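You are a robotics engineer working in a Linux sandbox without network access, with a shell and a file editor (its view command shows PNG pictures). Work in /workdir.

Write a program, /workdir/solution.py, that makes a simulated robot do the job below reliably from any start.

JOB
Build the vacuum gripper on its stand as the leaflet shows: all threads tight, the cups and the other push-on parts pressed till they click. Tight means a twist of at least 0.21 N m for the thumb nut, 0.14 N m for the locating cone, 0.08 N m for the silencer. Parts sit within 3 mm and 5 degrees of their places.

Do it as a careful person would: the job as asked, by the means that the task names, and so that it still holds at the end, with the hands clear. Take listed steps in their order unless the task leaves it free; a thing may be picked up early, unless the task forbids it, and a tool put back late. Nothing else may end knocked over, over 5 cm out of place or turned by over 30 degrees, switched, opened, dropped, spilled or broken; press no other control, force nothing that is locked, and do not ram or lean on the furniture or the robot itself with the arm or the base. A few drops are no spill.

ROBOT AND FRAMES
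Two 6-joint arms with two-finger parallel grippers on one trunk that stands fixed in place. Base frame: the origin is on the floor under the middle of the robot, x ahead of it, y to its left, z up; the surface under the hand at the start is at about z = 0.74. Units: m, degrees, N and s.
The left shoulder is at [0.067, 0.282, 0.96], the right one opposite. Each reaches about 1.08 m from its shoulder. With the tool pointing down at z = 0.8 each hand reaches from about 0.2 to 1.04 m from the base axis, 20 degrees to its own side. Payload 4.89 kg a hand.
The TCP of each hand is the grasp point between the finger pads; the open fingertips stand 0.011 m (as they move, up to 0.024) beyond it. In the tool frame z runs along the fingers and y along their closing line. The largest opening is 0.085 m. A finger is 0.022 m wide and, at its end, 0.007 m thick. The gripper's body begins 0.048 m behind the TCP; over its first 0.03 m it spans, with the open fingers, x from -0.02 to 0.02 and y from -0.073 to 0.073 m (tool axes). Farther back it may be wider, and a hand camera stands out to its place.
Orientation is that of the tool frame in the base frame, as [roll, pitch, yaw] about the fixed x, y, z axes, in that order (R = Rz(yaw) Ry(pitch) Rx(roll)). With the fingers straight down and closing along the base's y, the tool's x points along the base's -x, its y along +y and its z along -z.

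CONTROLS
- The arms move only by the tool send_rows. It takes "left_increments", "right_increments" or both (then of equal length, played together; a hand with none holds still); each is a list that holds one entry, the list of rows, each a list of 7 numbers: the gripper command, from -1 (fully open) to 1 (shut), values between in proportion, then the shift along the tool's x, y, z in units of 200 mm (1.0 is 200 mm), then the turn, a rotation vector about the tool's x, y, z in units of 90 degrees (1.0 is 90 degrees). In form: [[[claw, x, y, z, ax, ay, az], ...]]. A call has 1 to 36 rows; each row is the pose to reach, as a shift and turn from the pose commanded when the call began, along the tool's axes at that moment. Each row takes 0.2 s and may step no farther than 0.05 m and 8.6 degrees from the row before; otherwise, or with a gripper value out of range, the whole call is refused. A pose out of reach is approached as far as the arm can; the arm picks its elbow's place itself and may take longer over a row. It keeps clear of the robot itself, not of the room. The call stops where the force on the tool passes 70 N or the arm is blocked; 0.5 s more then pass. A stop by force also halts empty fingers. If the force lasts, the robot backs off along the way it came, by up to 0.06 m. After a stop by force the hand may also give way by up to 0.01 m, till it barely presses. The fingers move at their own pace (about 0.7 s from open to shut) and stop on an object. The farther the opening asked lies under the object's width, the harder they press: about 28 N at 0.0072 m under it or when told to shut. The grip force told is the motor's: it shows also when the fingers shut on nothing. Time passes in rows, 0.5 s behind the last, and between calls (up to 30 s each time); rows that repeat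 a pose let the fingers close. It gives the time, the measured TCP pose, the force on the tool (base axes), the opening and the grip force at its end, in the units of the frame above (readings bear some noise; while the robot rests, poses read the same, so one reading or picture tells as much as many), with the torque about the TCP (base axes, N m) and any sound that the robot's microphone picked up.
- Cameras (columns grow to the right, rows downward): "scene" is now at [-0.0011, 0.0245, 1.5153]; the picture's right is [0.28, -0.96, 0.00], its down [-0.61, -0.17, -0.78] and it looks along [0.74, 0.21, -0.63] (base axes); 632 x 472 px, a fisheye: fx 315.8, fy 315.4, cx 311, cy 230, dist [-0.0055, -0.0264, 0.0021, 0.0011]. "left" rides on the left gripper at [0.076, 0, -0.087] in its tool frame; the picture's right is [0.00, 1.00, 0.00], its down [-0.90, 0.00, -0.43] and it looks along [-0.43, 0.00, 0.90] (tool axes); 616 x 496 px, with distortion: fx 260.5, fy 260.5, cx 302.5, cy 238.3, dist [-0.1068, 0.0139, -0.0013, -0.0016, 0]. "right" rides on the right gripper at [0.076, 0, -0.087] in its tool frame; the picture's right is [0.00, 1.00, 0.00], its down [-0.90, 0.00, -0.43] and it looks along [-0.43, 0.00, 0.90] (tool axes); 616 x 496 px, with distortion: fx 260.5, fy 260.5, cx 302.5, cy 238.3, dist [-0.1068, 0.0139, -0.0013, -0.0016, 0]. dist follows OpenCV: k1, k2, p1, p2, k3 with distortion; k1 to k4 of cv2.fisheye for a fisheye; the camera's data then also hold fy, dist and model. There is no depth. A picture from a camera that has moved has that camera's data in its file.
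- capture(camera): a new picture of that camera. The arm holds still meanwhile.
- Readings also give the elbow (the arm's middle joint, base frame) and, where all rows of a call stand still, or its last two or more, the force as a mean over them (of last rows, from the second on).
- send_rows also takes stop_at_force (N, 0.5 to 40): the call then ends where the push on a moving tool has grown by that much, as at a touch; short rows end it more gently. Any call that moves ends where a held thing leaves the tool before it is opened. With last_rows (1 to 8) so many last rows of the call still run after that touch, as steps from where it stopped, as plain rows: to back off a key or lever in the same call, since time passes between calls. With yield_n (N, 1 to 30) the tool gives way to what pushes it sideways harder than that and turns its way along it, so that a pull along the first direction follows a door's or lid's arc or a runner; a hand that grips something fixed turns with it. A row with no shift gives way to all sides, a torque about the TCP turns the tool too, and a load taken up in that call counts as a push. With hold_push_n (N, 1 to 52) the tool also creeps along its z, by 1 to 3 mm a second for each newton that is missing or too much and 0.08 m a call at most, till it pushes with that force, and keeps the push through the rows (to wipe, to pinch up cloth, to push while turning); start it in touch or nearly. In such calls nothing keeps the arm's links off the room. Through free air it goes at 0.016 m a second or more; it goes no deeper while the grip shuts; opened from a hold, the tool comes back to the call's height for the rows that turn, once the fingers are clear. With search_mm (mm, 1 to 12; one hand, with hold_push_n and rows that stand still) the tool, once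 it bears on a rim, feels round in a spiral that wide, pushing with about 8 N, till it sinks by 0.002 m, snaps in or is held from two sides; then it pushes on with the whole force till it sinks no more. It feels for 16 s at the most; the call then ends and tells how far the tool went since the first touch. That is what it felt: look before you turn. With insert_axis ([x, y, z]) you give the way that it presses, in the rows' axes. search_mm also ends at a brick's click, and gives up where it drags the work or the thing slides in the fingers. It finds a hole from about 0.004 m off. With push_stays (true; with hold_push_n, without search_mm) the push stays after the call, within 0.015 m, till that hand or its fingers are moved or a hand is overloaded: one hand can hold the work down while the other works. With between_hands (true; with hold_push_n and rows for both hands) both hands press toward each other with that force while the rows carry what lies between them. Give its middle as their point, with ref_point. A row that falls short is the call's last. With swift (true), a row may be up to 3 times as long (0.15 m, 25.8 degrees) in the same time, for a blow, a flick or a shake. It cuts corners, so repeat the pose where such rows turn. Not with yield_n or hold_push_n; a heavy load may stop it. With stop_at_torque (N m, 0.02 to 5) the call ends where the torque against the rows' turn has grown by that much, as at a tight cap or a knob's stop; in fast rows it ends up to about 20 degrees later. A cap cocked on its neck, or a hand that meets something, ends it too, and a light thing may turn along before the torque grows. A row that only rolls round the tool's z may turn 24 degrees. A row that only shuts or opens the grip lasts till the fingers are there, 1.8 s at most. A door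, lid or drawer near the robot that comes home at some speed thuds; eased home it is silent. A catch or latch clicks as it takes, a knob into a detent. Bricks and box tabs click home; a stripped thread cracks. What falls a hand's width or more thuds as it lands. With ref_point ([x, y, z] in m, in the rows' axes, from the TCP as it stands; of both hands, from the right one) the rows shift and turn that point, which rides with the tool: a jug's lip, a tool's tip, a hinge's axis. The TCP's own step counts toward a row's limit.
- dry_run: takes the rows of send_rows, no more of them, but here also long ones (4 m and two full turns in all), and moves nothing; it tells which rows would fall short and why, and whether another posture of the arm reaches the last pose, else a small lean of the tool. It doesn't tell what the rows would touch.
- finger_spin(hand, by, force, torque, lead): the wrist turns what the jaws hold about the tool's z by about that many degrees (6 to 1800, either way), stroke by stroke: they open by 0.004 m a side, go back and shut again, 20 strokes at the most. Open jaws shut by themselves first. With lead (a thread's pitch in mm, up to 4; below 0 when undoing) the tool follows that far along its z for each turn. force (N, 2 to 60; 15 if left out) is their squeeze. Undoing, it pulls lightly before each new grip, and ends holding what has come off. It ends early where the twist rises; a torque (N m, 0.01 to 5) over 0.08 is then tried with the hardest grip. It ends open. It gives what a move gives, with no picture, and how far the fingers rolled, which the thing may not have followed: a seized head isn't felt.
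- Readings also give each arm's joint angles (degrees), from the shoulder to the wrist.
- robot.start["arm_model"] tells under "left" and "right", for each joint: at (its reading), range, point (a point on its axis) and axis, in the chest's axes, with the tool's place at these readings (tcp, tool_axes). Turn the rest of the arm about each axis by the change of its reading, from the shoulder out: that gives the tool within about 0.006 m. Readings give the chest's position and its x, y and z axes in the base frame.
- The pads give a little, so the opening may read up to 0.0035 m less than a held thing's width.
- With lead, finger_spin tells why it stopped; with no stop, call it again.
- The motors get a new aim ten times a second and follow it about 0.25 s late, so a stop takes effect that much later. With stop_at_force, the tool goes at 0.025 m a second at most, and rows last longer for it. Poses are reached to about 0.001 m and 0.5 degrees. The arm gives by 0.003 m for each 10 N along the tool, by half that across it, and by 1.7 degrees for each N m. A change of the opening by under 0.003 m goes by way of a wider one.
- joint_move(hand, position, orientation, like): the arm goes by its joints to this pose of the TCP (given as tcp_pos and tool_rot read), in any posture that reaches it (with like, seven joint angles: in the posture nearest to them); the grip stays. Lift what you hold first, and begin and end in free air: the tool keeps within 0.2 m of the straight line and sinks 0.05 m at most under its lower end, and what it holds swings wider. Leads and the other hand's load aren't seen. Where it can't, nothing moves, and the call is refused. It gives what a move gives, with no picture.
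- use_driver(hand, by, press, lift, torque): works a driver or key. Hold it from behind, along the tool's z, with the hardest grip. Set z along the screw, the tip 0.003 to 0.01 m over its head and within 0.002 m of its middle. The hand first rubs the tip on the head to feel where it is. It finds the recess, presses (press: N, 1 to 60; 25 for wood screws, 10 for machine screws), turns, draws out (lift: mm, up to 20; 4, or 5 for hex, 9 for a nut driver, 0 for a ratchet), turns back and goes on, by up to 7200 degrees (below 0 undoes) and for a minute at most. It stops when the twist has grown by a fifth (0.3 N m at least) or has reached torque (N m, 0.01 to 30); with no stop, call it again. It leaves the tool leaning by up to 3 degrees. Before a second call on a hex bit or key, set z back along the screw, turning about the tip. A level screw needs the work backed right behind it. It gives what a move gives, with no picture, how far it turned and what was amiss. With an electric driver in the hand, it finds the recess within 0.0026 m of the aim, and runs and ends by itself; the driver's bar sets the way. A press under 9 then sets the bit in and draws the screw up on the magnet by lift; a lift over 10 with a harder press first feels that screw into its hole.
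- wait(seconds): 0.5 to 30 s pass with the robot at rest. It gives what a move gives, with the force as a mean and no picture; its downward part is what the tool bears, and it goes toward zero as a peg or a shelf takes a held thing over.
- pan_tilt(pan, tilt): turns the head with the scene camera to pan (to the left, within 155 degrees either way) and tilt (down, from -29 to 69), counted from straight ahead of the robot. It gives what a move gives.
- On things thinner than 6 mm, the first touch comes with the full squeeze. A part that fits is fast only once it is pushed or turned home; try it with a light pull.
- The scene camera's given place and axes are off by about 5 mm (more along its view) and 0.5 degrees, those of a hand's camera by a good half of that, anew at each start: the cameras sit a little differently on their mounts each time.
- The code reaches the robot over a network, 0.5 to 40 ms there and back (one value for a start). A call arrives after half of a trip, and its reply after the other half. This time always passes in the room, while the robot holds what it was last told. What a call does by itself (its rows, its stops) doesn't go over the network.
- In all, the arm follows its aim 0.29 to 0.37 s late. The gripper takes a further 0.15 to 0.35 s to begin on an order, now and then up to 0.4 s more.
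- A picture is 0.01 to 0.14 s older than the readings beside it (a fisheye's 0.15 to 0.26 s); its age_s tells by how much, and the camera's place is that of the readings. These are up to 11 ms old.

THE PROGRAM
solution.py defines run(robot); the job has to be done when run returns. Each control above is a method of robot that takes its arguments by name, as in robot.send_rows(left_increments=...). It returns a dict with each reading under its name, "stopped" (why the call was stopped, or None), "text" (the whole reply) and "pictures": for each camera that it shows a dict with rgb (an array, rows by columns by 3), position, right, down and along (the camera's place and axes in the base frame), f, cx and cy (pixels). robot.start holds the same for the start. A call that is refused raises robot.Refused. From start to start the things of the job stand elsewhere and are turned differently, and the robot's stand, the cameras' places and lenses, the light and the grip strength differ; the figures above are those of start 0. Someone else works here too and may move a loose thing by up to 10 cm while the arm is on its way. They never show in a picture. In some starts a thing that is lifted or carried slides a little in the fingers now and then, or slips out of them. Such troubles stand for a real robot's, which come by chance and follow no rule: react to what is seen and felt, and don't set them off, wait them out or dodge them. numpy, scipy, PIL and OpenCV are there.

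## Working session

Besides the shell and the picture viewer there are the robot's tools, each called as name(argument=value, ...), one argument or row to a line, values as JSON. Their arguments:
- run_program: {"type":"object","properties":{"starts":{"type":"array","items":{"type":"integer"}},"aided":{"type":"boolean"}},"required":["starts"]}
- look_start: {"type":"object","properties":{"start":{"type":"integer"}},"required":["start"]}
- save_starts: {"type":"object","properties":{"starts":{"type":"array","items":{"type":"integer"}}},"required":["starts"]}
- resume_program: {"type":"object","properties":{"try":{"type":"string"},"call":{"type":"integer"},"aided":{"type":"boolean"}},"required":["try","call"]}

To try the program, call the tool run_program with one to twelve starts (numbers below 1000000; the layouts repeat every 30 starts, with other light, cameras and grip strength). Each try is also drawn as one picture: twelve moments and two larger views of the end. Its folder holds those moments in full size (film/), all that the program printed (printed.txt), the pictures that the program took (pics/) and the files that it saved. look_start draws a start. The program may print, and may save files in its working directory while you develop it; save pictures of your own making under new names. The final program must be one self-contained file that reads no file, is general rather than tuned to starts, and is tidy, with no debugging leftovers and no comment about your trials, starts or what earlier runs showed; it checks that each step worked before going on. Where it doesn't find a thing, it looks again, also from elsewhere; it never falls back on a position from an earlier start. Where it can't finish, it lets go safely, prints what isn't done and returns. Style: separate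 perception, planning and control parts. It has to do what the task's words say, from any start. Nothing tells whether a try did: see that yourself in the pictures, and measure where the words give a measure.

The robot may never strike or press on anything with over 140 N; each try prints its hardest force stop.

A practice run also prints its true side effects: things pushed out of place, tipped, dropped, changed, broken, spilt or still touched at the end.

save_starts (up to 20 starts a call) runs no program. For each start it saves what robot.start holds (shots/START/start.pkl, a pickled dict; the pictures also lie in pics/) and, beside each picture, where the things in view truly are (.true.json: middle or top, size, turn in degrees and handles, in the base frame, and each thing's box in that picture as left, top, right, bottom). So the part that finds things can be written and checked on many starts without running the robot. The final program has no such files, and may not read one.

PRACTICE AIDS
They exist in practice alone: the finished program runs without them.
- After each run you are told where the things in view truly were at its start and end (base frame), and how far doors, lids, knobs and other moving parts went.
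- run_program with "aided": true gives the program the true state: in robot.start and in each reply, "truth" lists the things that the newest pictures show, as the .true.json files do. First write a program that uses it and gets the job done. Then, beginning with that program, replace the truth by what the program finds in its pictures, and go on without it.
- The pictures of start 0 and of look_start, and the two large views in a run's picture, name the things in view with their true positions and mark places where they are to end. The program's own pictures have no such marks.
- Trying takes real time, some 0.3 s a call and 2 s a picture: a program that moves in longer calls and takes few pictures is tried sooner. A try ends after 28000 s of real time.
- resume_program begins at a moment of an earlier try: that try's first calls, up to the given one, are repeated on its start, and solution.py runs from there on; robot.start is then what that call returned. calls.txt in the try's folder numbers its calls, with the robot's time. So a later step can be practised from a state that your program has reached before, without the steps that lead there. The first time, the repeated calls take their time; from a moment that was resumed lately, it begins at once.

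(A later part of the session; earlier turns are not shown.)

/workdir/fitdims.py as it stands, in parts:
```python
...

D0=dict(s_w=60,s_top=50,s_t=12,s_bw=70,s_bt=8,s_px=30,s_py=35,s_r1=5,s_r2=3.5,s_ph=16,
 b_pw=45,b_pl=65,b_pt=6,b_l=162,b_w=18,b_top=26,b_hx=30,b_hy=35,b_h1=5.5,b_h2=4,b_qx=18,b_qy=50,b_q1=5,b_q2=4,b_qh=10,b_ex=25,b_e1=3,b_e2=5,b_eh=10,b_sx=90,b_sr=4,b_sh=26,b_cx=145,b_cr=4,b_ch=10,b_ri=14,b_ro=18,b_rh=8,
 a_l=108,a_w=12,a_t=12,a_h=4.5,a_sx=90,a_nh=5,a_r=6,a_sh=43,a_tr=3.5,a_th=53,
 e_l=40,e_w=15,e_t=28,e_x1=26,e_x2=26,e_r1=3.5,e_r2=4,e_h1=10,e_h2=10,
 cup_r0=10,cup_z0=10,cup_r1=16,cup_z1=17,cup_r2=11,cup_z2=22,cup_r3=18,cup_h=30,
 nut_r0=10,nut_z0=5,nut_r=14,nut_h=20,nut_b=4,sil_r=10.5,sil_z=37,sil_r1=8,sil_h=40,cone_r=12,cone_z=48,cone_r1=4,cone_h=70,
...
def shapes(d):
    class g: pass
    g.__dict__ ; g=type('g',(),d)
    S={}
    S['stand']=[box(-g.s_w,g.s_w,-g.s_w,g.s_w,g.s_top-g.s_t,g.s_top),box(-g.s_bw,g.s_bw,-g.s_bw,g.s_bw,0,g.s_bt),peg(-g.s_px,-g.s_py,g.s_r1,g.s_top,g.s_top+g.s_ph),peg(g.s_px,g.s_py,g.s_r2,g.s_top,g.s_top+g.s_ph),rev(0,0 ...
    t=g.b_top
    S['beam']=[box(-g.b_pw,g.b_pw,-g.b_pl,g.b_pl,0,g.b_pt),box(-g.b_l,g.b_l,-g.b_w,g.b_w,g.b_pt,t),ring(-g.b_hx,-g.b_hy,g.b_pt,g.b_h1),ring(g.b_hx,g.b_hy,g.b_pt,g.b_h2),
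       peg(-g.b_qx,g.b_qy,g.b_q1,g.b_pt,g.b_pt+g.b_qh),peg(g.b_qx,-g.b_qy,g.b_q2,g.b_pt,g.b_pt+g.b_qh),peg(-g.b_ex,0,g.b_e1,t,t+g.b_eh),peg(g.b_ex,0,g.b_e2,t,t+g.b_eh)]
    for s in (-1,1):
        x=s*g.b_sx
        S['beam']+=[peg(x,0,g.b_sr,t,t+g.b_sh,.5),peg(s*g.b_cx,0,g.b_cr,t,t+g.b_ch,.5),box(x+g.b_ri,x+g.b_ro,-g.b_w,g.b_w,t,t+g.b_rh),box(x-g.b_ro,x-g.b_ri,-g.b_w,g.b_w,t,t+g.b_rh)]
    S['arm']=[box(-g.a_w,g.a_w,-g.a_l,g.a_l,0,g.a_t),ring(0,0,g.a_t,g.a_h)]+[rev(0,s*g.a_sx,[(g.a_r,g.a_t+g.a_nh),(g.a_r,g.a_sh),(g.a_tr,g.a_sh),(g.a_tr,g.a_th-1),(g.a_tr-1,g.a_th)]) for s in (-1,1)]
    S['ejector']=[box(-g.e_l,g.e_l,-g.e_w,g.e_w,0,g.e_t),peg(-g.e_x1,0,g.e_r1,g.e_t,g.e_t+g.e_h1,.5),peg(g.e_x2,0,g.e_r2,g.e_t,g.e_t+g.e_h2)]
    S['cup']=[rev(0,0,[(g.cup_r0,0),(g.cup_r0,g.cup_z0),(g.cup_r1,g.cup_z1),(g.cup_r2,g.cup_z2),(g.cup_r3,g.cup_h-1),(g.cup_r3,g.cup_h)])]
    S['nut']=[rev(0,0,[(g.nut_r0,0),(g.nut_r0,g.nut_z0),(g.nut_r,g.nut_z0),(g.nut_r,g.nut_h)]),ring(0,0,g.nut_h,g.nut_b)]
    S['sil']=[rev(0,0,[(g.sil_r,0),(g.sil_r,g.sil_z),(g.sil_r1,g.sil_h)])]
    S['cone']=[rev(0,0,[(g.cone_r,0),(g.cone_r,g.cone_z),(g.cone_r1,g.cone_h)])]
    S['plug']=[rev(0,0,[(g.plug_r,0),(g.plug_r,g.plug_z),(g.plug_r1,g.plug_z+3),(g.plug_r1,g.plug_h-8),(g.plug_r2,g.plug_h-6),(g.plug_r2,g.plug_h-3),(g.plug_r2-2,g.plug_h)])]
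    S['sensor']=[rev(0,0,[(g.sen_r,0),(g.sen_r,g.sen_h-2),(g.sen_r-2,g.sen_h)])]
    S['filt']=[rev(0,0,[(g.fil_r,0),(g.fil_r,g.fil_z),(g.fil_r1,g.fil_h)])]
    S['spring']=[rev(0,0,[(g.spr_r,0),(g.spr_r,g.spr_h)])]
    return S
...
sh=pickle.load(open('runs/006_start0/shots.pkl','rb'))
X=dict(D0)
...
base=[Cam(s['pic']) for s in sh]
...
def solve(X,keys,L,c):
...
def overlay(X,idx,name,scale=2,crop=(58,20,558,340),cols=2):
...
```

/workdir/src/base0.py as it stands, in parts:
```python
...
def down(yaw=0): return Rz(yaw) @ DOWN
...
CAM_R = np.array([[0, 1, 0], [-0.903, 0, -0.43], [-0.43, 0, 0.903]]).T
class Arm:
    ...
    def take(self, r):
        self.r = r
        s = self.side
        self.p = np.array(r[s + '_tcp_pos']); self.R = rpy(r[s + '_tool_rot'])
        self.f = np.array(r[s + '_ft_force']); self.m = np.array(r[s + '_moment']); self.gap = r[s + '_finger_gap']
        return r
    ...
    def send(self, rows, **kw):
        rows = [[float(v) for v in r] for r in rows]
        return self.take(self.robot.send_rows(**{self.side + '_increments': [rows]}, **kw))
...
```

View /workdir/v/a.png

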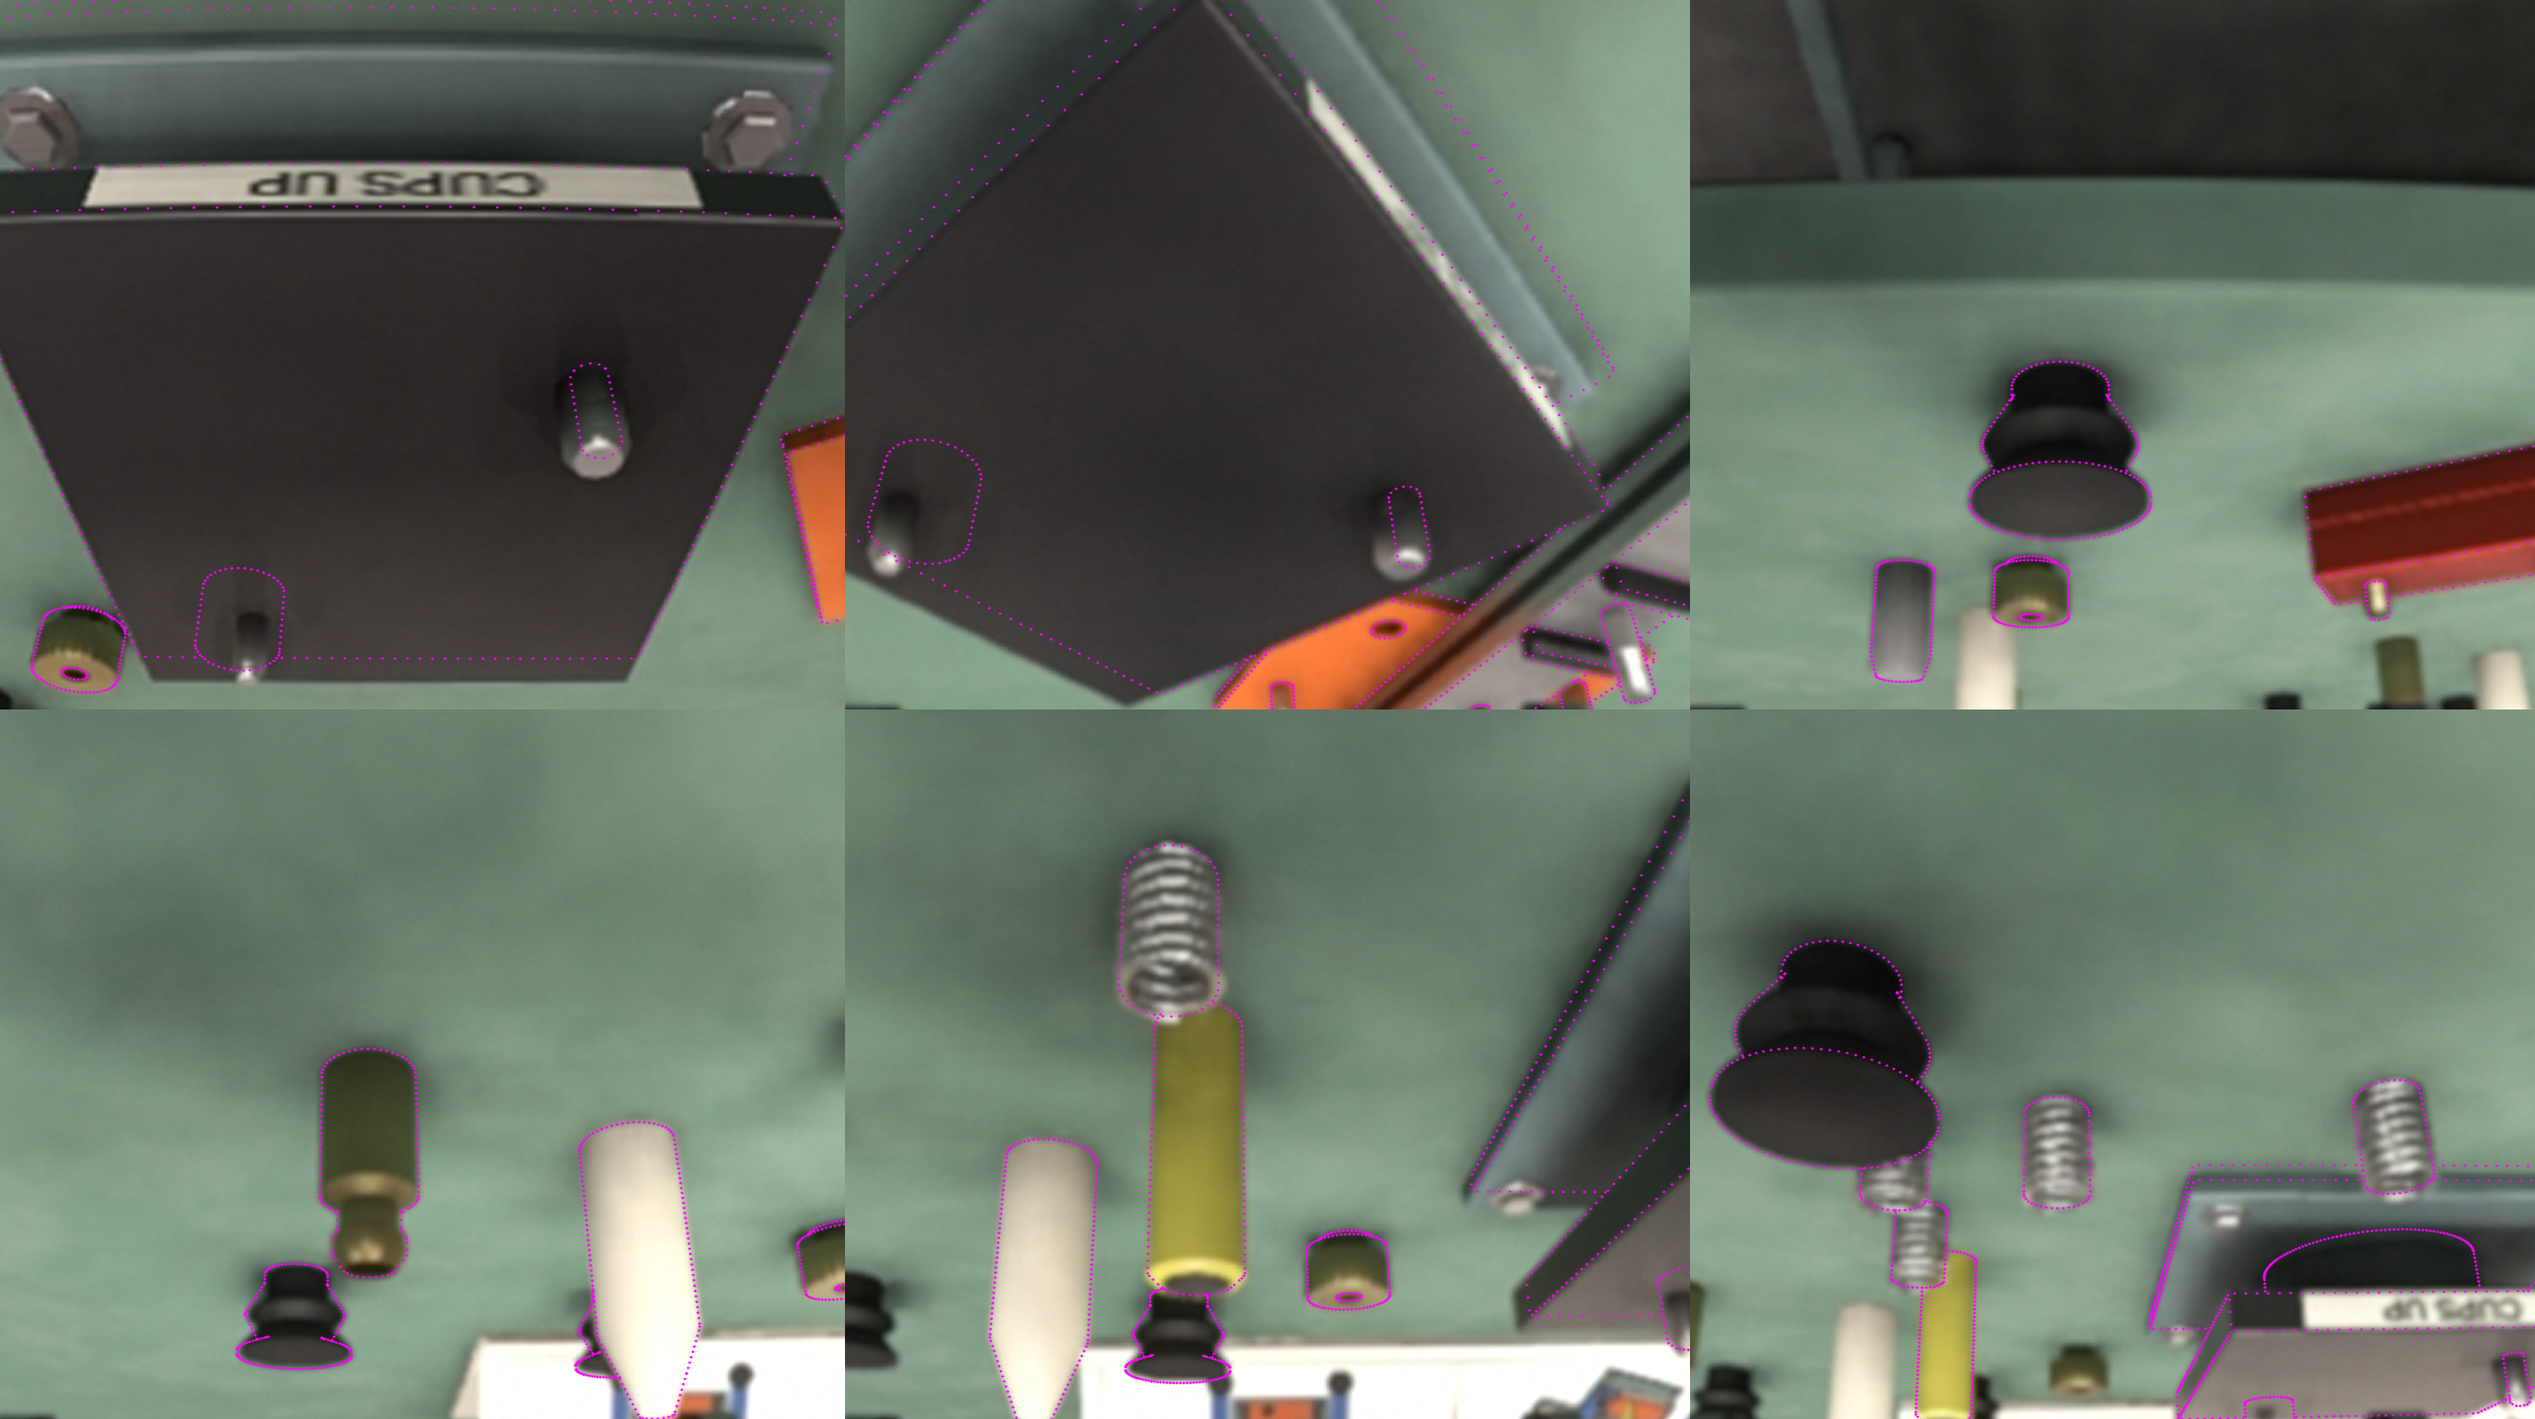

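```bash
cd /workdir; sed -i 's/D0=dict(s_w=60,/D0=dict(s_w=60,s_l=70,s_bl=70,/; s/box(-g.s_w,g.s_w,-g.s_w,g.s_w,g.s_top-g.s_t,g.s_top),box(-g.s_bw,g.s_bw,-g.s_bw,g.s_bw,0,g.s_bt)/box(-g.s_w,g.s_w,-g.s_l,g.s_l,g.s_top-g.s_t,g.s_top),box(-g.s_bw,g.s_bw,-g.s_bl,g.s_bl,0,g.s_bt)/' fitdims.py; python3 fitdims.py c x0=860 s_top=44 s_t=12 s_bw=70 s_bt=6 s_px=30 s_py=35 s_r1=5 s_r2=3.5 s_ph=14 cup_z0=8 cup_z2=22 cup_r2=11| tail -23 | cut -c1-330; python3 - <<'EOF'
import sys; sys.argv=['a','c']
from fitdims import *
overlay(X,[0,27,2,29],'a',scale=2,crop=(130,20,490,300),cols=2)
print({k:round(X[k],2) for k in X if k.startswith('cup')})
EOF
```

```text
{'s_w': 59.92, 's_l': 65.89, 's_bl': 66.73, 's_top': 43.76, 's_t': 10.53, 's_bw': 68.83, 's_bt': 4.56, 's_px': 30.14, 's_py': 34.53, 's_r1': 4.57, 's_r2': 1.78, 's_ph': 15.36, 'b_pw': 45.06, 'b_pl': 65.04, 'b_pt': 5.59, 'b_l': 159.44, 'b_w': 17.45, 'b_top': 25.29, 'b_hx': 30.02, 'b_hy': 35.06, 'b_h1': 5.47, 'b_h2': 3.97, 'b_qx':
{'lmx': -0.59, 'lmy': -3.47, 'lmz': -0.3, 'lrx': -0.08, 'lry': -0.12, 'lrz': -0.0, 'rmx': 1.43, 'rmy': 0.59, 'rmz': -2.01, 'rrx': 0.06, 'rry': 0.36, 'rrz': 0.21, 'rbx': 1.83, 'rby': 1.33, 'rbz': -0.38, 'lbz': -1.06}
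('stand', 0.84, 0.05, -90) 15.14 0.91 -89.98
('beam', 0.886, 0.223, 28) 0.34 1.25 28.21
('arm', 0.819, 0.397, -89) -0.05 0.55 -89.35
('arm', 0.88, 0.476, 101) 0.28 0.25 100.65
('ejector', 0.696, -0.247, 118) 0.16 1.05 118.03
('cup', 0.645, -0.359, 0) 0.43 0.69 0
('cup', 0.704, -0.094, 0) 0.37 0.52 0
('cup', 1.022, -0.104, 0) 0.0 0.0 0
('cup', 1.003, -0.225, 0) 0.0 0.0 0
('nut', 0.764, -0.37, 0) -0.07 0.42 0
('nut', 0.966, -0.047, 0) -0.49 0.28 0
('sil', 0.766, -0.413, 0) 2.25 -2.02 0
('cone', 0.825, -0.391, 0) 0.45 1.24 0
('cone', 0.908, -0.133, 0) 0.21 0.76 0
('plug', 0.875, -0.2, 0) 0.88 2.34 0
('sensor', 0.85, -0.092, 0) 0.27 0.32 0
('filt', 0.973, -0.398, 0) 0.41 1.17 0
('spring', 0.754, -0.093, 0) 0.39 1.21 0
('spring', 0.746, 0.023, 0) 0.29 0.29 0
('spring', 0.753, -0.054, 0) 0.89 0.11 0
('spring', 0.809, -0.096, 0) 1.03 0.97 0
{'cup_r0': 11.06, 'cup_z0': 5.59, 'cup_r1': 17.27, 'cup_z1': 15.15, 'cup_r2': 10.83, 'cup_z2': 24.6, 'cup_r3': 19.53, 'cup_h': 29.45}
```

View /workdir/v/a.png

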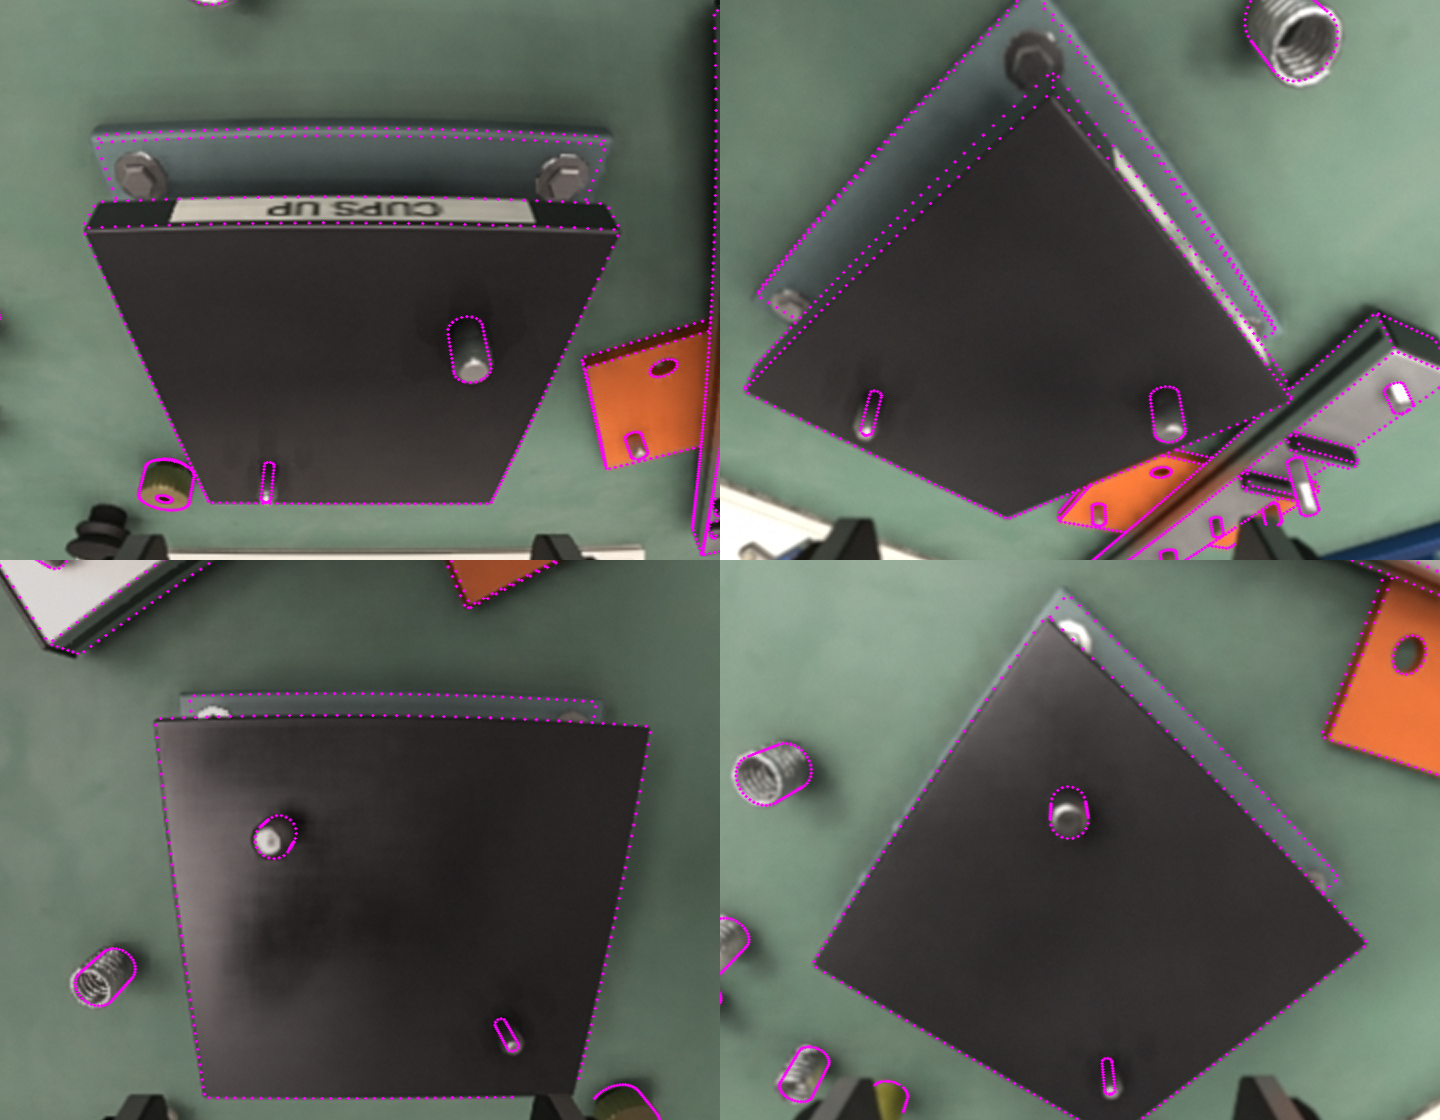

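```bash
cd /workdir; cat > t7.py <<'EOF'
import sys; sys.argv=['a','c']
import fitdims as F
from fitdims import *
X.update(s_bw=70,s_bl=70,s_r2=3.3,s_bt=6)
for s in 'lr':
    for k in ('f','cx','cy','k1'): X[s+k]=0.
for i in range(len(sh)):
    for k in range(6): X[f'v{i}.{k}']=0.
cam0=F.cam
def cam(i,X):
    c=cam0(i,X); s=sh[i]['side'][0]
    c.K=c.K+np.array([[X[s+'f'],0,X[s+'cx']],[0,X[s+'f'],X[s+'cy']],[0,0,0]]); c.dist=c.dist+[X[s+'k1']/100,0,0,0,0]
    v=np.array([X[f'v{i}.{k}'] for k in range(6)])
    c.p=c.p+v[:3]/1000; c.R=cv2.Rodrigues(np.radians(v[3:]/3))[0]@c.R
    return c
F.cam=cam
sel0=F.selector
F.selector=lambda k:(lambda o:o['i']==int(k[1:].split('.')[0])) if k[0]=='v' else sel0(k)
poses=[k for k in X if k[0] in 'xy' or (k[0]=='w' and int(k[1:])<5)]
mounts=[s+k for s in 'lr' for k in ('mx','my','mz','rx','ry','rz','f','cx','cy','k1')]+['rbx','rby','rbz','lbz']
for L in (2,2,2): solve(X,poses+mounts+list(D0),L,.4)
print({k:round(X[k],2) for k in mounts}); print({k:round(X[k],2) for k in D0})
for L in (2,2): solve(X,[k for k in X if k[0]=='v'],L,.4)
V=np.array([[X[f'v{i}.{k}'] for k in range(6)] for i in range(len(sh))]); V[:,3:]/=3
print(V[:30].std(0))
D=np.array([s['p']+s['R']@[.0763,0,-.0868]-s['pic']['position'] for s in sh[:26]])*1000; D-=D.mean(0)
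print(D.std(0),[np.corrcoef(D[:,k],V[:26,k])[0,1] for k in range(3)])
D=np.array([Rot.from_matrix(s['R']@CAM_R@base[i].R.T).as_rotvec(degrees=True) for i,s in enumerate(sh[:26])])
print(D.std(0),[np.corrcoef(D[:,k],V[:26,k+3])[0,1] for k in range(3)])
EOF
python3 t7.py
```

```text
2 28406 med 0.315 0.289
2 28495 med 0.292 0.292
2 28551 med 0.29 0.289
{'lmx': -0.86, 'lmy': -3.57, 'lmz': -0.46, 'lrx': -0.02, 'lry': -0.2, 'lrz': -0.01, 'lf': 0.38, 'lcx': -0.75, 'lcy': -0.45, 'lk1': -0.03, 'rmx': 1.31, 'rmy': 0.34, 'rmz': -1.34, 'rrx': 0.21, 'rry': 0.18, 'rrz': 0.19, 'rf': -1.01, 'rcx': -1.13, 'rcy': -1.16, 'rk1': -0.02, 'rbx': 1.7, 'rby': 1.4, 'rbz': -0.43, 'lbz': -1.03}
{'s_w': 59.87, 's_l': 65.89, 's_bl': 69.39, 's_top': 43.86, 's_t': 10.58, 's_bw': 68.87, 's_bt': 5.51, 's_px': 30.01, 's_py': 34.98, 's_r1': 4.87, 's_r2': 3.11, 's_ph': 15.11, 'b_pw': 45.04, 'b_pl': 65.05, 'b_pt': 5.64, 'b_l': 159.41, 'b_w': 17.42, 'b_top': 25.37, 'b_hx': 30.01, 'b_hy': 35.02, 'b_h1': 5.47, 'b_h2': 3.99, 'b_qx': 18.03, 'b_qy': 49.99, 'b_q1': 4.87, 'b_q2': 3.89, 'b_qh': 11.26, 'b_ex': 24.97, 'b_e1': 2.85, 'b_e2': 4.84, 'b_eh': 9.85, 'b_sx': 87.98, 'b_sr': 3.88, 'b_sh': 25.75, 'b_cx': 144.16, 'b_cr': 3.75, 'b_ch': 9.53, 'b_ri': 13.94, 'b_ro': 18.86, 'b_rh': 8.25, 'a_l': 107.78, 'a_w': 12.9, 'a_t': 13.39, 'a_h': 4.68, 'a_sx': 91.96, 'a_nh': 2.77, 'a_r': 5.41, 'a_sh': 42.82, 'a_tr': 3.05, 'a_th': 51.75, 'e_l': 39.53, 'e_w': 14.53, 'e_t': 26.72, 'e_x1': 25.06, 'e_x2': 25.28, 'e_r1': 2.91, 'e_r2': 4.71, 'e_h1': 9.89, 'e_h2': 9.99, 'cup_r0': 11.09, 'cup_z0': 5.4, 'cup_r1': 17.27, 'cup_z1': 15.17, 'cup_r2': 11.41, 'cup_z2': 24.97, 'cup_r3': 19.53, 'cup_h': 29.45, 'nut_r0': 9.14, 'nut_z0': 2.88, 'nut_r': 13.06, 'nut_h': 19.2, 'nut_b': 3.95, 'sil_r': 10.27, 'sil_z': 31.04, 'sil_r1': 8.07, 'sil_h': 39.24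, 'cone_r': 11.94, 'cone_z': 49.75, 'cone_r1': 3.98, 'cone_h': 69.58, 'plug_r': 10.23, 'plug_z': 29.3, 'plug_r1': 6.51, 'plug_r2': 7.58, 'plug_h': 44.97, 'sen_r': 8.87, 'sen_h': 55.13, 'fil_r': 12.75, 'fil_z': 28.72, 'fil_r1': 8.93, 'fil_h': 33.02, 'spr_r': 7.55, 'spr_h': 21.29}
2 28551 med 0.29 0.235
2 28569 med 0.234 0.231
[0.257 0.452 0.46  0.117 0.073 0.045]
[0.192 0.134 0.159] [np.float64(0.4346548263672755), np.float64(-0.000686564320896444), np.float64(-0.05779531187154513)]
[0.032 0.032 0.031] [np.float64(0.04720169034054558), np.float64(0.0952348997772715), np.float64(0.011681965999720993)]
```

```bash
cd /workdir
cat > src/exp2.py <<'EOF'

def tip(gap): return 0.011 - 0.0434 + math.sqrt(0.0571**2 - (gap / 2 - 0.0054)**2)
def ori(yaw, lean=(0, 0)):
    return Rot.from_rotvec([lean[1], -lean[0], 0], degrees=True).as_matrix() @ down(yaw)
class H(Arm):
    def yawlean(self):
        z = self.R[:, 2]; a = np.cross([0, 0, -1], z); s = np.linalg.norm(a)
        rv = a / max(s, 1e-9) * math.atan2(s, -z[2])
        Q = Rot.from_rotvec(rv).as_matrix().T @ self.R
        yaw = math.degrees(math.atan2(-Q[1, 0], -Q[0, 0]))
        q = self.r[self.side + '_joint angles']
        g = q[6] - q[0] if self.side == 'left' else q[0] - q[6]
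        return g + (yaw - g + 180) % 360 - 180, np.degrees([-rv[1], rv[0]])
    def move(self, p, yaw=None, lean=None, step=0.045, **kw):
        y0, l0 = self.yawlean()
        yaw = y0 if yaw is None else yaw; lean = l0 if lean is None else np.array(lean, float)
        p = np.array(p, float); p0 = self.p
        n = max(1, math.ceil(max(np.linalg.norm(p - p0) / step, math.hypot(yaw - y0, np.linalg.norm(lean - l0)) / 8)))
        ps = [(p0 + (p - p0) * t, ori(y0 + (yaw - y0) * t, l0 + (lean - l0) * t)) for t in (np.arange(n) + 1) / n]
        base = (self.p, self.R)
        m = 21 if abs(yaw - y0) > 160 else 36
        for k in range(0, n, m):
            rows = [[self.claw, *(base[1].T @ (a - base[0]) / .2), *(Rot.from_matrix(base[1].T @ b).as_rotvec(degrees=True) / 90)] for a, b in ps[k:k + m]]
            r = self.send(rows, **kw); base = ps[k:k + m][-1]
            if r['stopped']: break
        return r
    def err(self, p, R): return np.round((self.p - p) * 1000, 2), np.round(Rot.from_matrix(self.R @ R.T).as_rotvec(degrees=True), 2)
    def fine(self, p, yaw, lean=(0, 0), n=3, verbose=False):
        for i in range(n):
            self.move(p, yaw, lean)
            e = self.err(p, ori(yaw, lean))
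            if verbose: print('  fine', *e)
            if np.abs(e[0]).max() < 0.3 and np.abs(e[1]).max() < 0.15: break
    def grip(self, gap):
        self.claw = float(np.clip(1 - 2 * gap / 0.085, -1, 1))
        return self.send([[self.claw, 0, 0, 0, 0, 0, 0]])
    def say(self, tag):
        r = self.r
        skip = ('left_', 'right_', 'chest', 'head', 'time_s')
        extra = [l for l in r['text'].split('\n') if not l.startswith(skip)]
        print(tag, 't', r['time_s'], 'p', np.round(self.p * 1000, 1), 'f', self.f, 'm', self.m, 'gap', self.gap, r[self.side + '_gripper_force'], extra)
SHOTS = []
def shot(robot, h, tag):
    d = robot.capture(camera=h.side)['pictures'][h.side]
    SHOTS.append(dict(name=tag, side=h.side, pic=d, p=h.p, R=h.R, gap=h.gap))
    pickle.dump(SHOTS, open('shots.pkl', 'wb'))
ST = np.array([.855, .0499, .784])
def seat(x, y, z): return ST + np.array([y, -x, z]) / 1000
EOF
cat > src/exp1.py <<'EOF'

def run(robot):
    L, R = H(robot, 'left'), H(robot, 'right')
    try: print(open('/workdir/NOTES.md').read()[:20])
    except Exception as e: print('read', e)
    import os; print(os.getcwd(), os.listdir('.'))
    R.move([.5, -.55, 1.05])
    L.fine([.68, .22, .80], 0, verbose=True)
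    print(L.r['pictures'].keys())
    for d in (0.0003, 0.0003, -0.0003, -0.0003, 0.001, -0.001):
        p = L.p.copy(); L.move(p + [d, d, 0]); print(d, np.round((L.p - p) * 1000, 2))
    for g in (0.085, 0.06, 0.04, 0.025, 0.0):
        L.move([.68, .22, .775]); L.grip(g); L.say('grip')
        L.move([.68, .22, .74], step=0.004, stop_at_force=4); L.say('touch %.4f' % tip(L.gap))
    L.move([.68, .22, .9])
    L.grip(0.06)
    b = np.array([.8862, .2223, .74])
    yaw = 28.2
    L.move(b + [0, 0, .1], yaw)
    z = 0.010 + tip(0.036)
    L.fine(b + [0, 0, z + .02], yaw, verbose=True)
    L.move(b + [0, 0, z], yaw, (0, 0), step=.01, stop_at_force=8); L.say('down')
    L.fine(b + [0, 0, z], yaw, verbose=True)
    shot(robot, L, 'pre')
    L.grip(0); L.say('grip')
    shot(robot, L, 'gripped')
    L.move(L.p + [0, 0, .09]); L.say('lift')
    L.take(robot.wait(seconds=1)); L.say('wait')
    shot(robot, L, 'lifted')
    L.move(ST + [0, 0, z + .05], -90, (0, 0))
    L.fine(ST + [0, 0, z + .02], -90, verbose=True); L.say('hover')
    shot(robot, L, 'hover')
    L.move(ST + [0, 0, z - .003], -90, (0, 0), step=.002, stop_at_force=6); L.say('insert')
    print('expected', ST[2] + z)
    shot(robot, L, 'in')
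    L.send([[L.claw, 0, 0, 0, 0, 0, 0]] * 8, hold_push_n=20); L.say('push')
    L.grip(.05); L.say('open')
    L.move(L.p + [0, 0, .09])
    shot(robot, L, 'after')
EOF
cat src/base0.py src/exp2.py src/exp1.py > solution.py
```

```text
(no output)
```

run_program(
  starts=[0],
)

```text
start 0: the program ran to its end; ended at 63 s after 52 calls; force stops 0; side effects: none; picture: runs/007_start0/film.png
truly, at the start (base frame, m): gripper beam middle [0.886, 0.223, 0.766], turned 28.0 degrees; cross arm middle [0.819, 0.397, 0.766], turned -89.0 degrees; coil spring middle [0.754, -0.093, 0.752], turned -35.0 degrees; coil spring middle [0.746, 0.023, 0.752], turned 106.0 degrees; cross arm middle [0.88, 0.476, 0.766], turned 101.0 degrees; coil spring middle [0.753, -0.054, 0.752], turned -11.0 degrees; coil spring middle [0.809, -0.096, 0.752], turned 6.0 degrees; thumb nut middle [0.764, -0.37, 0.75], turned -78.0 degrees; locating cone middle [0.825, -0.391, 0.775], turned 2.0 degrees; bellows cup middle [1.022, -0.104, 0.755], turned 116.0 degrees; bellows cup middle [1.003, -0.225, 0.755], turned -47.0 degrees; thumb nut middle [0.966, -0.047, 0.75], turned -74.0 degrees; locating cone middle [0.908, -0.133, 0.775], turned 163.0 degrees; bellows cup middle [0.645, -0.359, 0.755], turned -123.0 degrees; bellows cup middle [0.704, -0.094, 0.755], turned 91.0 degrees; vacuum ejector middle [0.696, -0.247, 0.759], turned 118.0 degrees
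truly, at the end (base frame, m): gripper beam middle [0.855, 0.05, 0.812], turned -90.0 degrees; coil spring middle [0.754, -0.093, 0.752], turned -35.0 degrees; coil spring middle [0.746, 0.023, 0.752], turned 106.0 degrees; coil spring middle [0.753, -0.054, 0.752], turned -11.0 degrees; coil spring middle [0.809, -0.096, 0.752], turned 6.0 degrees; thumb nut middle [0.764, -0.37, 0.75], turned -78.0 degrees; locating cone middle [0.825, -0.391, 0.775], turned 2.0 degrees; bellows cup middle [1.022, -0.104, 0.755], turned 116.0 degrees; bellows cup middle [1.003, -0.225, 0.755], turned -47.0 degrees; thumb nut middle [0.966, -0.047, 0.75], turned -74.0 degrees; locating cone middle [0.908, -0.133, 0.775], turned 163.0 degrees; bellows cup middle [0.645, -0.359, 0.755], turned -123.0 degrees; bellows cup middle [0.704, -0.094, 0.755], turned 91.0 degrees; vacuum ejector middle [0.696, -0.247, 0.759], turned 118.0 degrees; silencer middle [0.768, -0.416, 0.76], turned -175.0 degrees; vacuum filter middle [0.973, -0.398, 0.757], turned 157.0 degrees
joints allow a turn about the tool's z of: [180.0, -170.0]", "stopped in row 5 (left hand): the force on the tool changed by as much as was asked; the commanded pose now lies on the row's line, as far along as the tool got"]
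grip t 29.6 p [681.  219.8 775. ] f [-0.8  0.6  0.5] m [0.   0.02 0.05] gap 0.0 20.2 ["left joints allow a turn about the tool's z of: [180.0, -170.0]"]
touch 0.0244 t 31.2 p [680.2 220.3 763.9] f [ 0.5 -0.3  1. ] m [-0.01 -0.01  0.01] gap 0.0 20.0 ["left joints allow a turn about the tool's z of: [180.0, -170.0]", "stopped in row 5 (left hand): the force on the tool changed by as much as was asked; the commanded pose now lies on the row's line, as far along as the tool got"]
  fine [ 1.2  -0.5  -0.49] [ 0.05 -0.09  0.3 ]
  fine [ 0.2   0.5  -0.29] [-0.04 -0.14 -0.2 ]
  fine [-0.8   0.    0.71] [-0.04 -0.14 -0.2 ]
down t 40.4 p [886.5 222.4 773. ] f [0.  0.6 0.5] m [0.   0.02 0.01] gap 0.0594 0.0 ["left joints allow a turn about the tool's z of: [200.0, -140.0]"]
  fine [ 0.1   0.1  -0.59] [ 0.05 -0.09 -0.2 ]
  fine [0.   0.   0.51] [ 0.05 -0.09  0.3 ]
  fine [0.   0.   0.51] [ 0.05 -0.09 -0.2 ]
grip t 45.3 p [886.1 222.2 773.9] f [-0.8 -0.6  0.1] m [0.31 0.04 0.09] gap 0.0361 27.8 ["left joints allow a turn about the tool's z of: [200.0, -140.0]"]
lift t 46.4 p [888.3 223.  862.5] f [ 0.4 -0.2 -4.9] m [ 0.   -0.03  0.02] gap 0.0361 27.6 ["left joints allow a turn about the tool's z of: [200.0, -140.0]"]
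wait t 47.9 p [888.4 222.9 862.8] f [ 0.1  0.5 -5.5] m [ 0.   -0.01  0.01] gap 0.0361 27.8 []
  fine [0.3  0.2  0.51] [ 0.1  0.1 -0.1]
  fine [ 0.4   0.4  -0.39] [-0.3  0.  -0.1]
  fine [-0.3  -1.    0.01] [ 0.1  0.2 -0.1]
hover t 54.3 p [854.7  48.9 837.3] f [ 0.2 -0.2 -5.2] m [-0.03 -0.02 -0.05] gap 0.0361 27.7 ["left joints allow a turn about the tool's z of: [100.0, -240.0]"]
insert t 57.3 p [854.7  50.5 820.2] f [-0.1  1.7 -4.1] m [ 0.08 -0.06  0.04] gap 0.0361 27.8 ["left joints allow a turn about the tool's z of: [100.0, -240.0]", "stopped in row 12 (left hand): the force on the tool changed by as much as was asked; the commanded pose now lies on the row's line, as far along as the tool got"]
expected 0.8172924590945668
push t 59.7 p [855.1  50.5 820.1] f [-6.5  4.3 14.7] m [0.09 0.12 0.  ] gap 0.0361 27.5 ["left joints allow a turn about the tool's z of: [100.0, -240.0]"]
open t 61.8 p [855.2  50.5 820.3] f [-0.4  0.3 -0.3] m [-0.03  0.02 -0.02] gap 0.0509 0.1 ["left joints allow a turn about the tool's z of: [100.0, -240.0]"]
```

```bash
cd /workdir; head -24 runs/007_start0/printed.txt | cut -c1-190; cat > show.py <<'EOF'
import sys,pickle,cv2,numpy as np
sh=pickle.load(open(f'runs/{sys.argv[1]}/shots.pkl','rb'))
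idx=[int(a) for a in sys.argv[2].split(',')] if len(sys.argv)>2 else range(len(sh))
ims=[]
for i in idx:
    im=sh[i]['pic']['rgb'][:440,60:550].copy(); cv2.putText(im,f"{i} {sh[i]['name']}",(5,20),0,0.7,(255,255,0),2); ims.append(im)
c=min(4,len(ims))
while len(ims)%c: ims.append(ims[0]*0)
cv2.imwrite('v/a.png',np.vstack([np.hstack(ims[k:k+c]) for k in range(0,len(ims),c)])[...,::-1])
EOF
python3 show.py 007_start0 1,3,4,5
```

```text
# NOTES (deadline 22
/workdir/runs/007_start0 ['.link', 'solution.py', 'printed.txt', 'pics']
  fine [-0.7  0.1  1.9] [ 0.1  0.1 -0. ]
  fine [ 0.6 -0.6 -0.4] [-0.  0. -0.]
  fine [ 0.1  0.4 -0.1] [-0.  0. -0.]
dict_keys([])
0.0003 [ 0.2  0.  -1.2]
0.0003 [ 1.2  0.2 -0.2]
-0.0003 [-0.1  0.   0. ]
-0.0003 [-1.   0.5  0.1]
0.001 [ 0.5  1.2 -0.1]
-0.001 [ 0.6 -1.   0.1]
grip t 13.1 p [679.2 219.6 773.7] f [ 0.3  0.1 -0.1] m [ 0.04  0.01 -0.03] gap 0.0851 0.2 ["left joints allow a turn about the tool's z of: [180.0, -170.0]"]
touch 0.0110 t 15.4 p [679.8 219.5 750.7] f [0.1 0.  0.6] m [ 0.03 -0.02  0.04] gap 0.0851 0.3 ["left joints allow a turn about the tool's z of: [180.0, -170.0]", "stopped in row 9 (left han
grip t 17.8 p [678.9 219.6 774.4] f [0.9 0.3 0.4] m [0.01 0.02 0.04] gap 0.0605 0.0 ["left joints allow a turn about the tool's z of: [180.0, -170.0]"]
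touch 0.0190 t 19.6 p [680.1 219.8 759. ] f [-0.2 -1.7  1.4] m [ 0.    0.02 -0.02] gap 0.0605 0.1 ["left joints allow a turn about the tool's z of: [180.0, -170.0]", "stopped in row 6 (left 
grip t 21.8 p [679.7 220.5 773.6] f [0.4 0.6 0.2] m [ 0.01  0.04 -0.02] gap 0.0402 0.0 ["left joints allow a turn about the tool's z of: [180.0, -170.0]"]
touch 0.0228 t 23.4 p [679.9 220.5 762.5] f [ 0.3 -0.6 -0.3] m [0. 0. 0.] gap 0.0402 0.1 ["left joints allow a turn about the tool's z of: [180.0, -170.0]", "stopped in row 6 (left hand): th
grip t 25.6 p [679.6 220.6 775. ] f [1.  0.7 0. ] m [0.   0.   0.01] gap 0.0249 0.0 ["left joints allow a turn about the tool's z of: [180.0, -170.0]"]
touch 0.0243 t 27.2 p [680.2 219.4 763.9] f [-0.2  0.   0.7] m [-0.01  0.   -0.01] gap 0.0249 0.0 ["left joints allow a turn about the tool's z of: [180.0, -170.0]", "stopped in row 5 (left 
grip t 29.6 p [681.  219.8 775. ] f [-0.8  0.6  0.5] m [0.   0.02 0.05] gap 0.0 20.2 ["left joints allow a turn about the tool's z of: [180.0, -170.0]"]
touch 0.0244 t 31.2 p [680.2 220.3 763.9] f [ 0.5 -0.3  1. ] m [-0.01 -0.01  0.01] gap 0.0 20.0 ["left joints allow a turn about the tool's z of: [180.0, -170.0]", "stopped in row 5 (left ha
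  fine [ 1.2  -0.5  -0.49] [ 0.05 -0.09  0.3 ]
  fine [ 0.2   0.5  -0.29] [-0.04 -0.14 -0.2 ]
```

View /workdir/v/a.png

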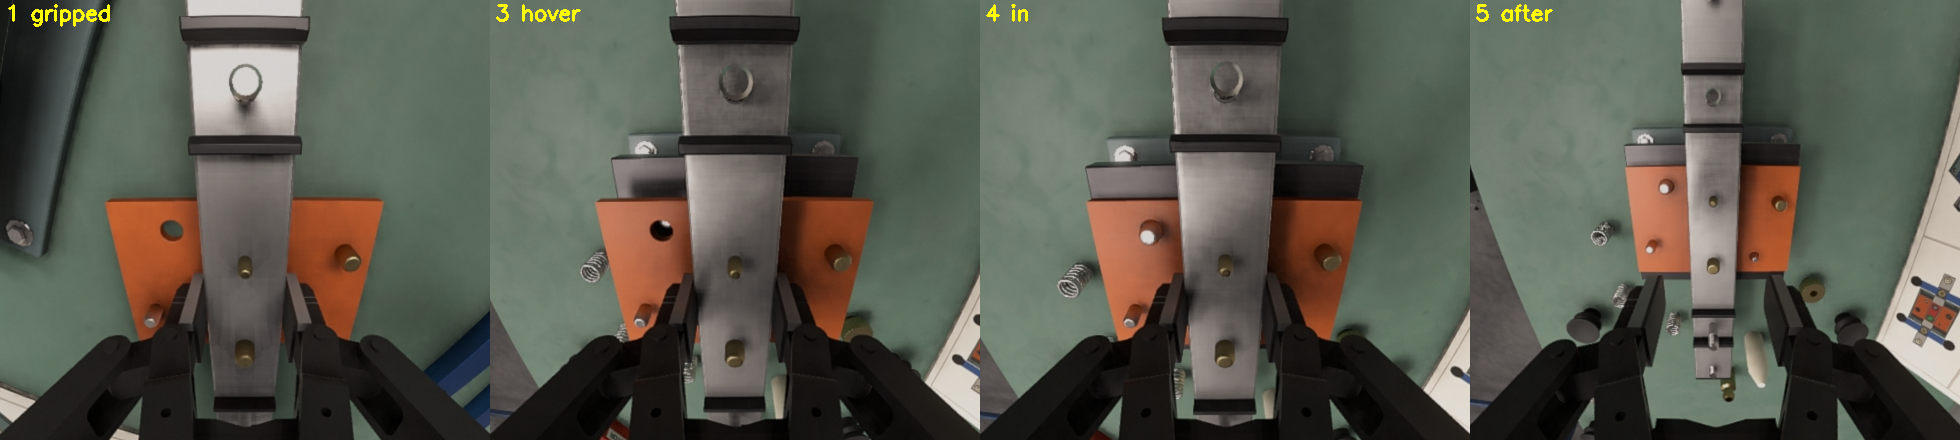

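```bash
cd /workdir; cat > src/exp1.py <<'EOF'

def run(robot):
    print(robot.start.keys())
    print(robot.start['text'])
EOF
cat src/base0.py src/exp2.py src/exp1.py > solution.py; tail -3 runs/007_start0/calls.txt; cat >> solution.py <<'EOF'
    r = robot.wait(seconds=0.5)
    class S: start = r; send_rows = robot.send_rows; capture = robot.capture
    L = H(S, 'left')
    L.move([.8, .15, .88], -30, (0, 0))
    def series(tag, d, n, rows=1):
        p0 = L.p.copy(); R0 = L.R.copy(); out = []
        for i in range(n):
            L.send([[L.claw, *(np.array(d[:3]) / 200), *(np.array(d[3:]) / 90)]] * rows)
            out.append(np.r_[R0.T @ (L.p - p0) * 1000, Rot.from_matrix(R0.T @ L.R).as_rotvec(degrees=True)])
        out = np.array(out); print(tag)
        for k in (0, 1, 2, 5): print('  ', np.round(out[:, k], 1).tolist())
    series('zero', [0] * 6, 8)
    series('x+', [.2, 0, 0, 0, 0, 0], 14)
    series('x-', [-.2, 0, 0, 0, 0, 0], 14)
    series('y+', [0, .2, 0, 0, 0, 0], 14)
    series('y-', [0, -.2, 0, 0, 0, 0], 14)
    series('z+', [0, 0, 2, 0, 0, 0], 12)
    series('z-', [0, 0, -2, 0, 0, 0], 12)
    series('z+ long', [0, 0, 2, 0, 0, 0], 12, 6)
    series('roll', [0, 0, 0, 0, 0, .1], 12)
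EOF
```

```text
50 61.8 s send_rows
51 62.9 s send_rows
52 62.9 s capture
```

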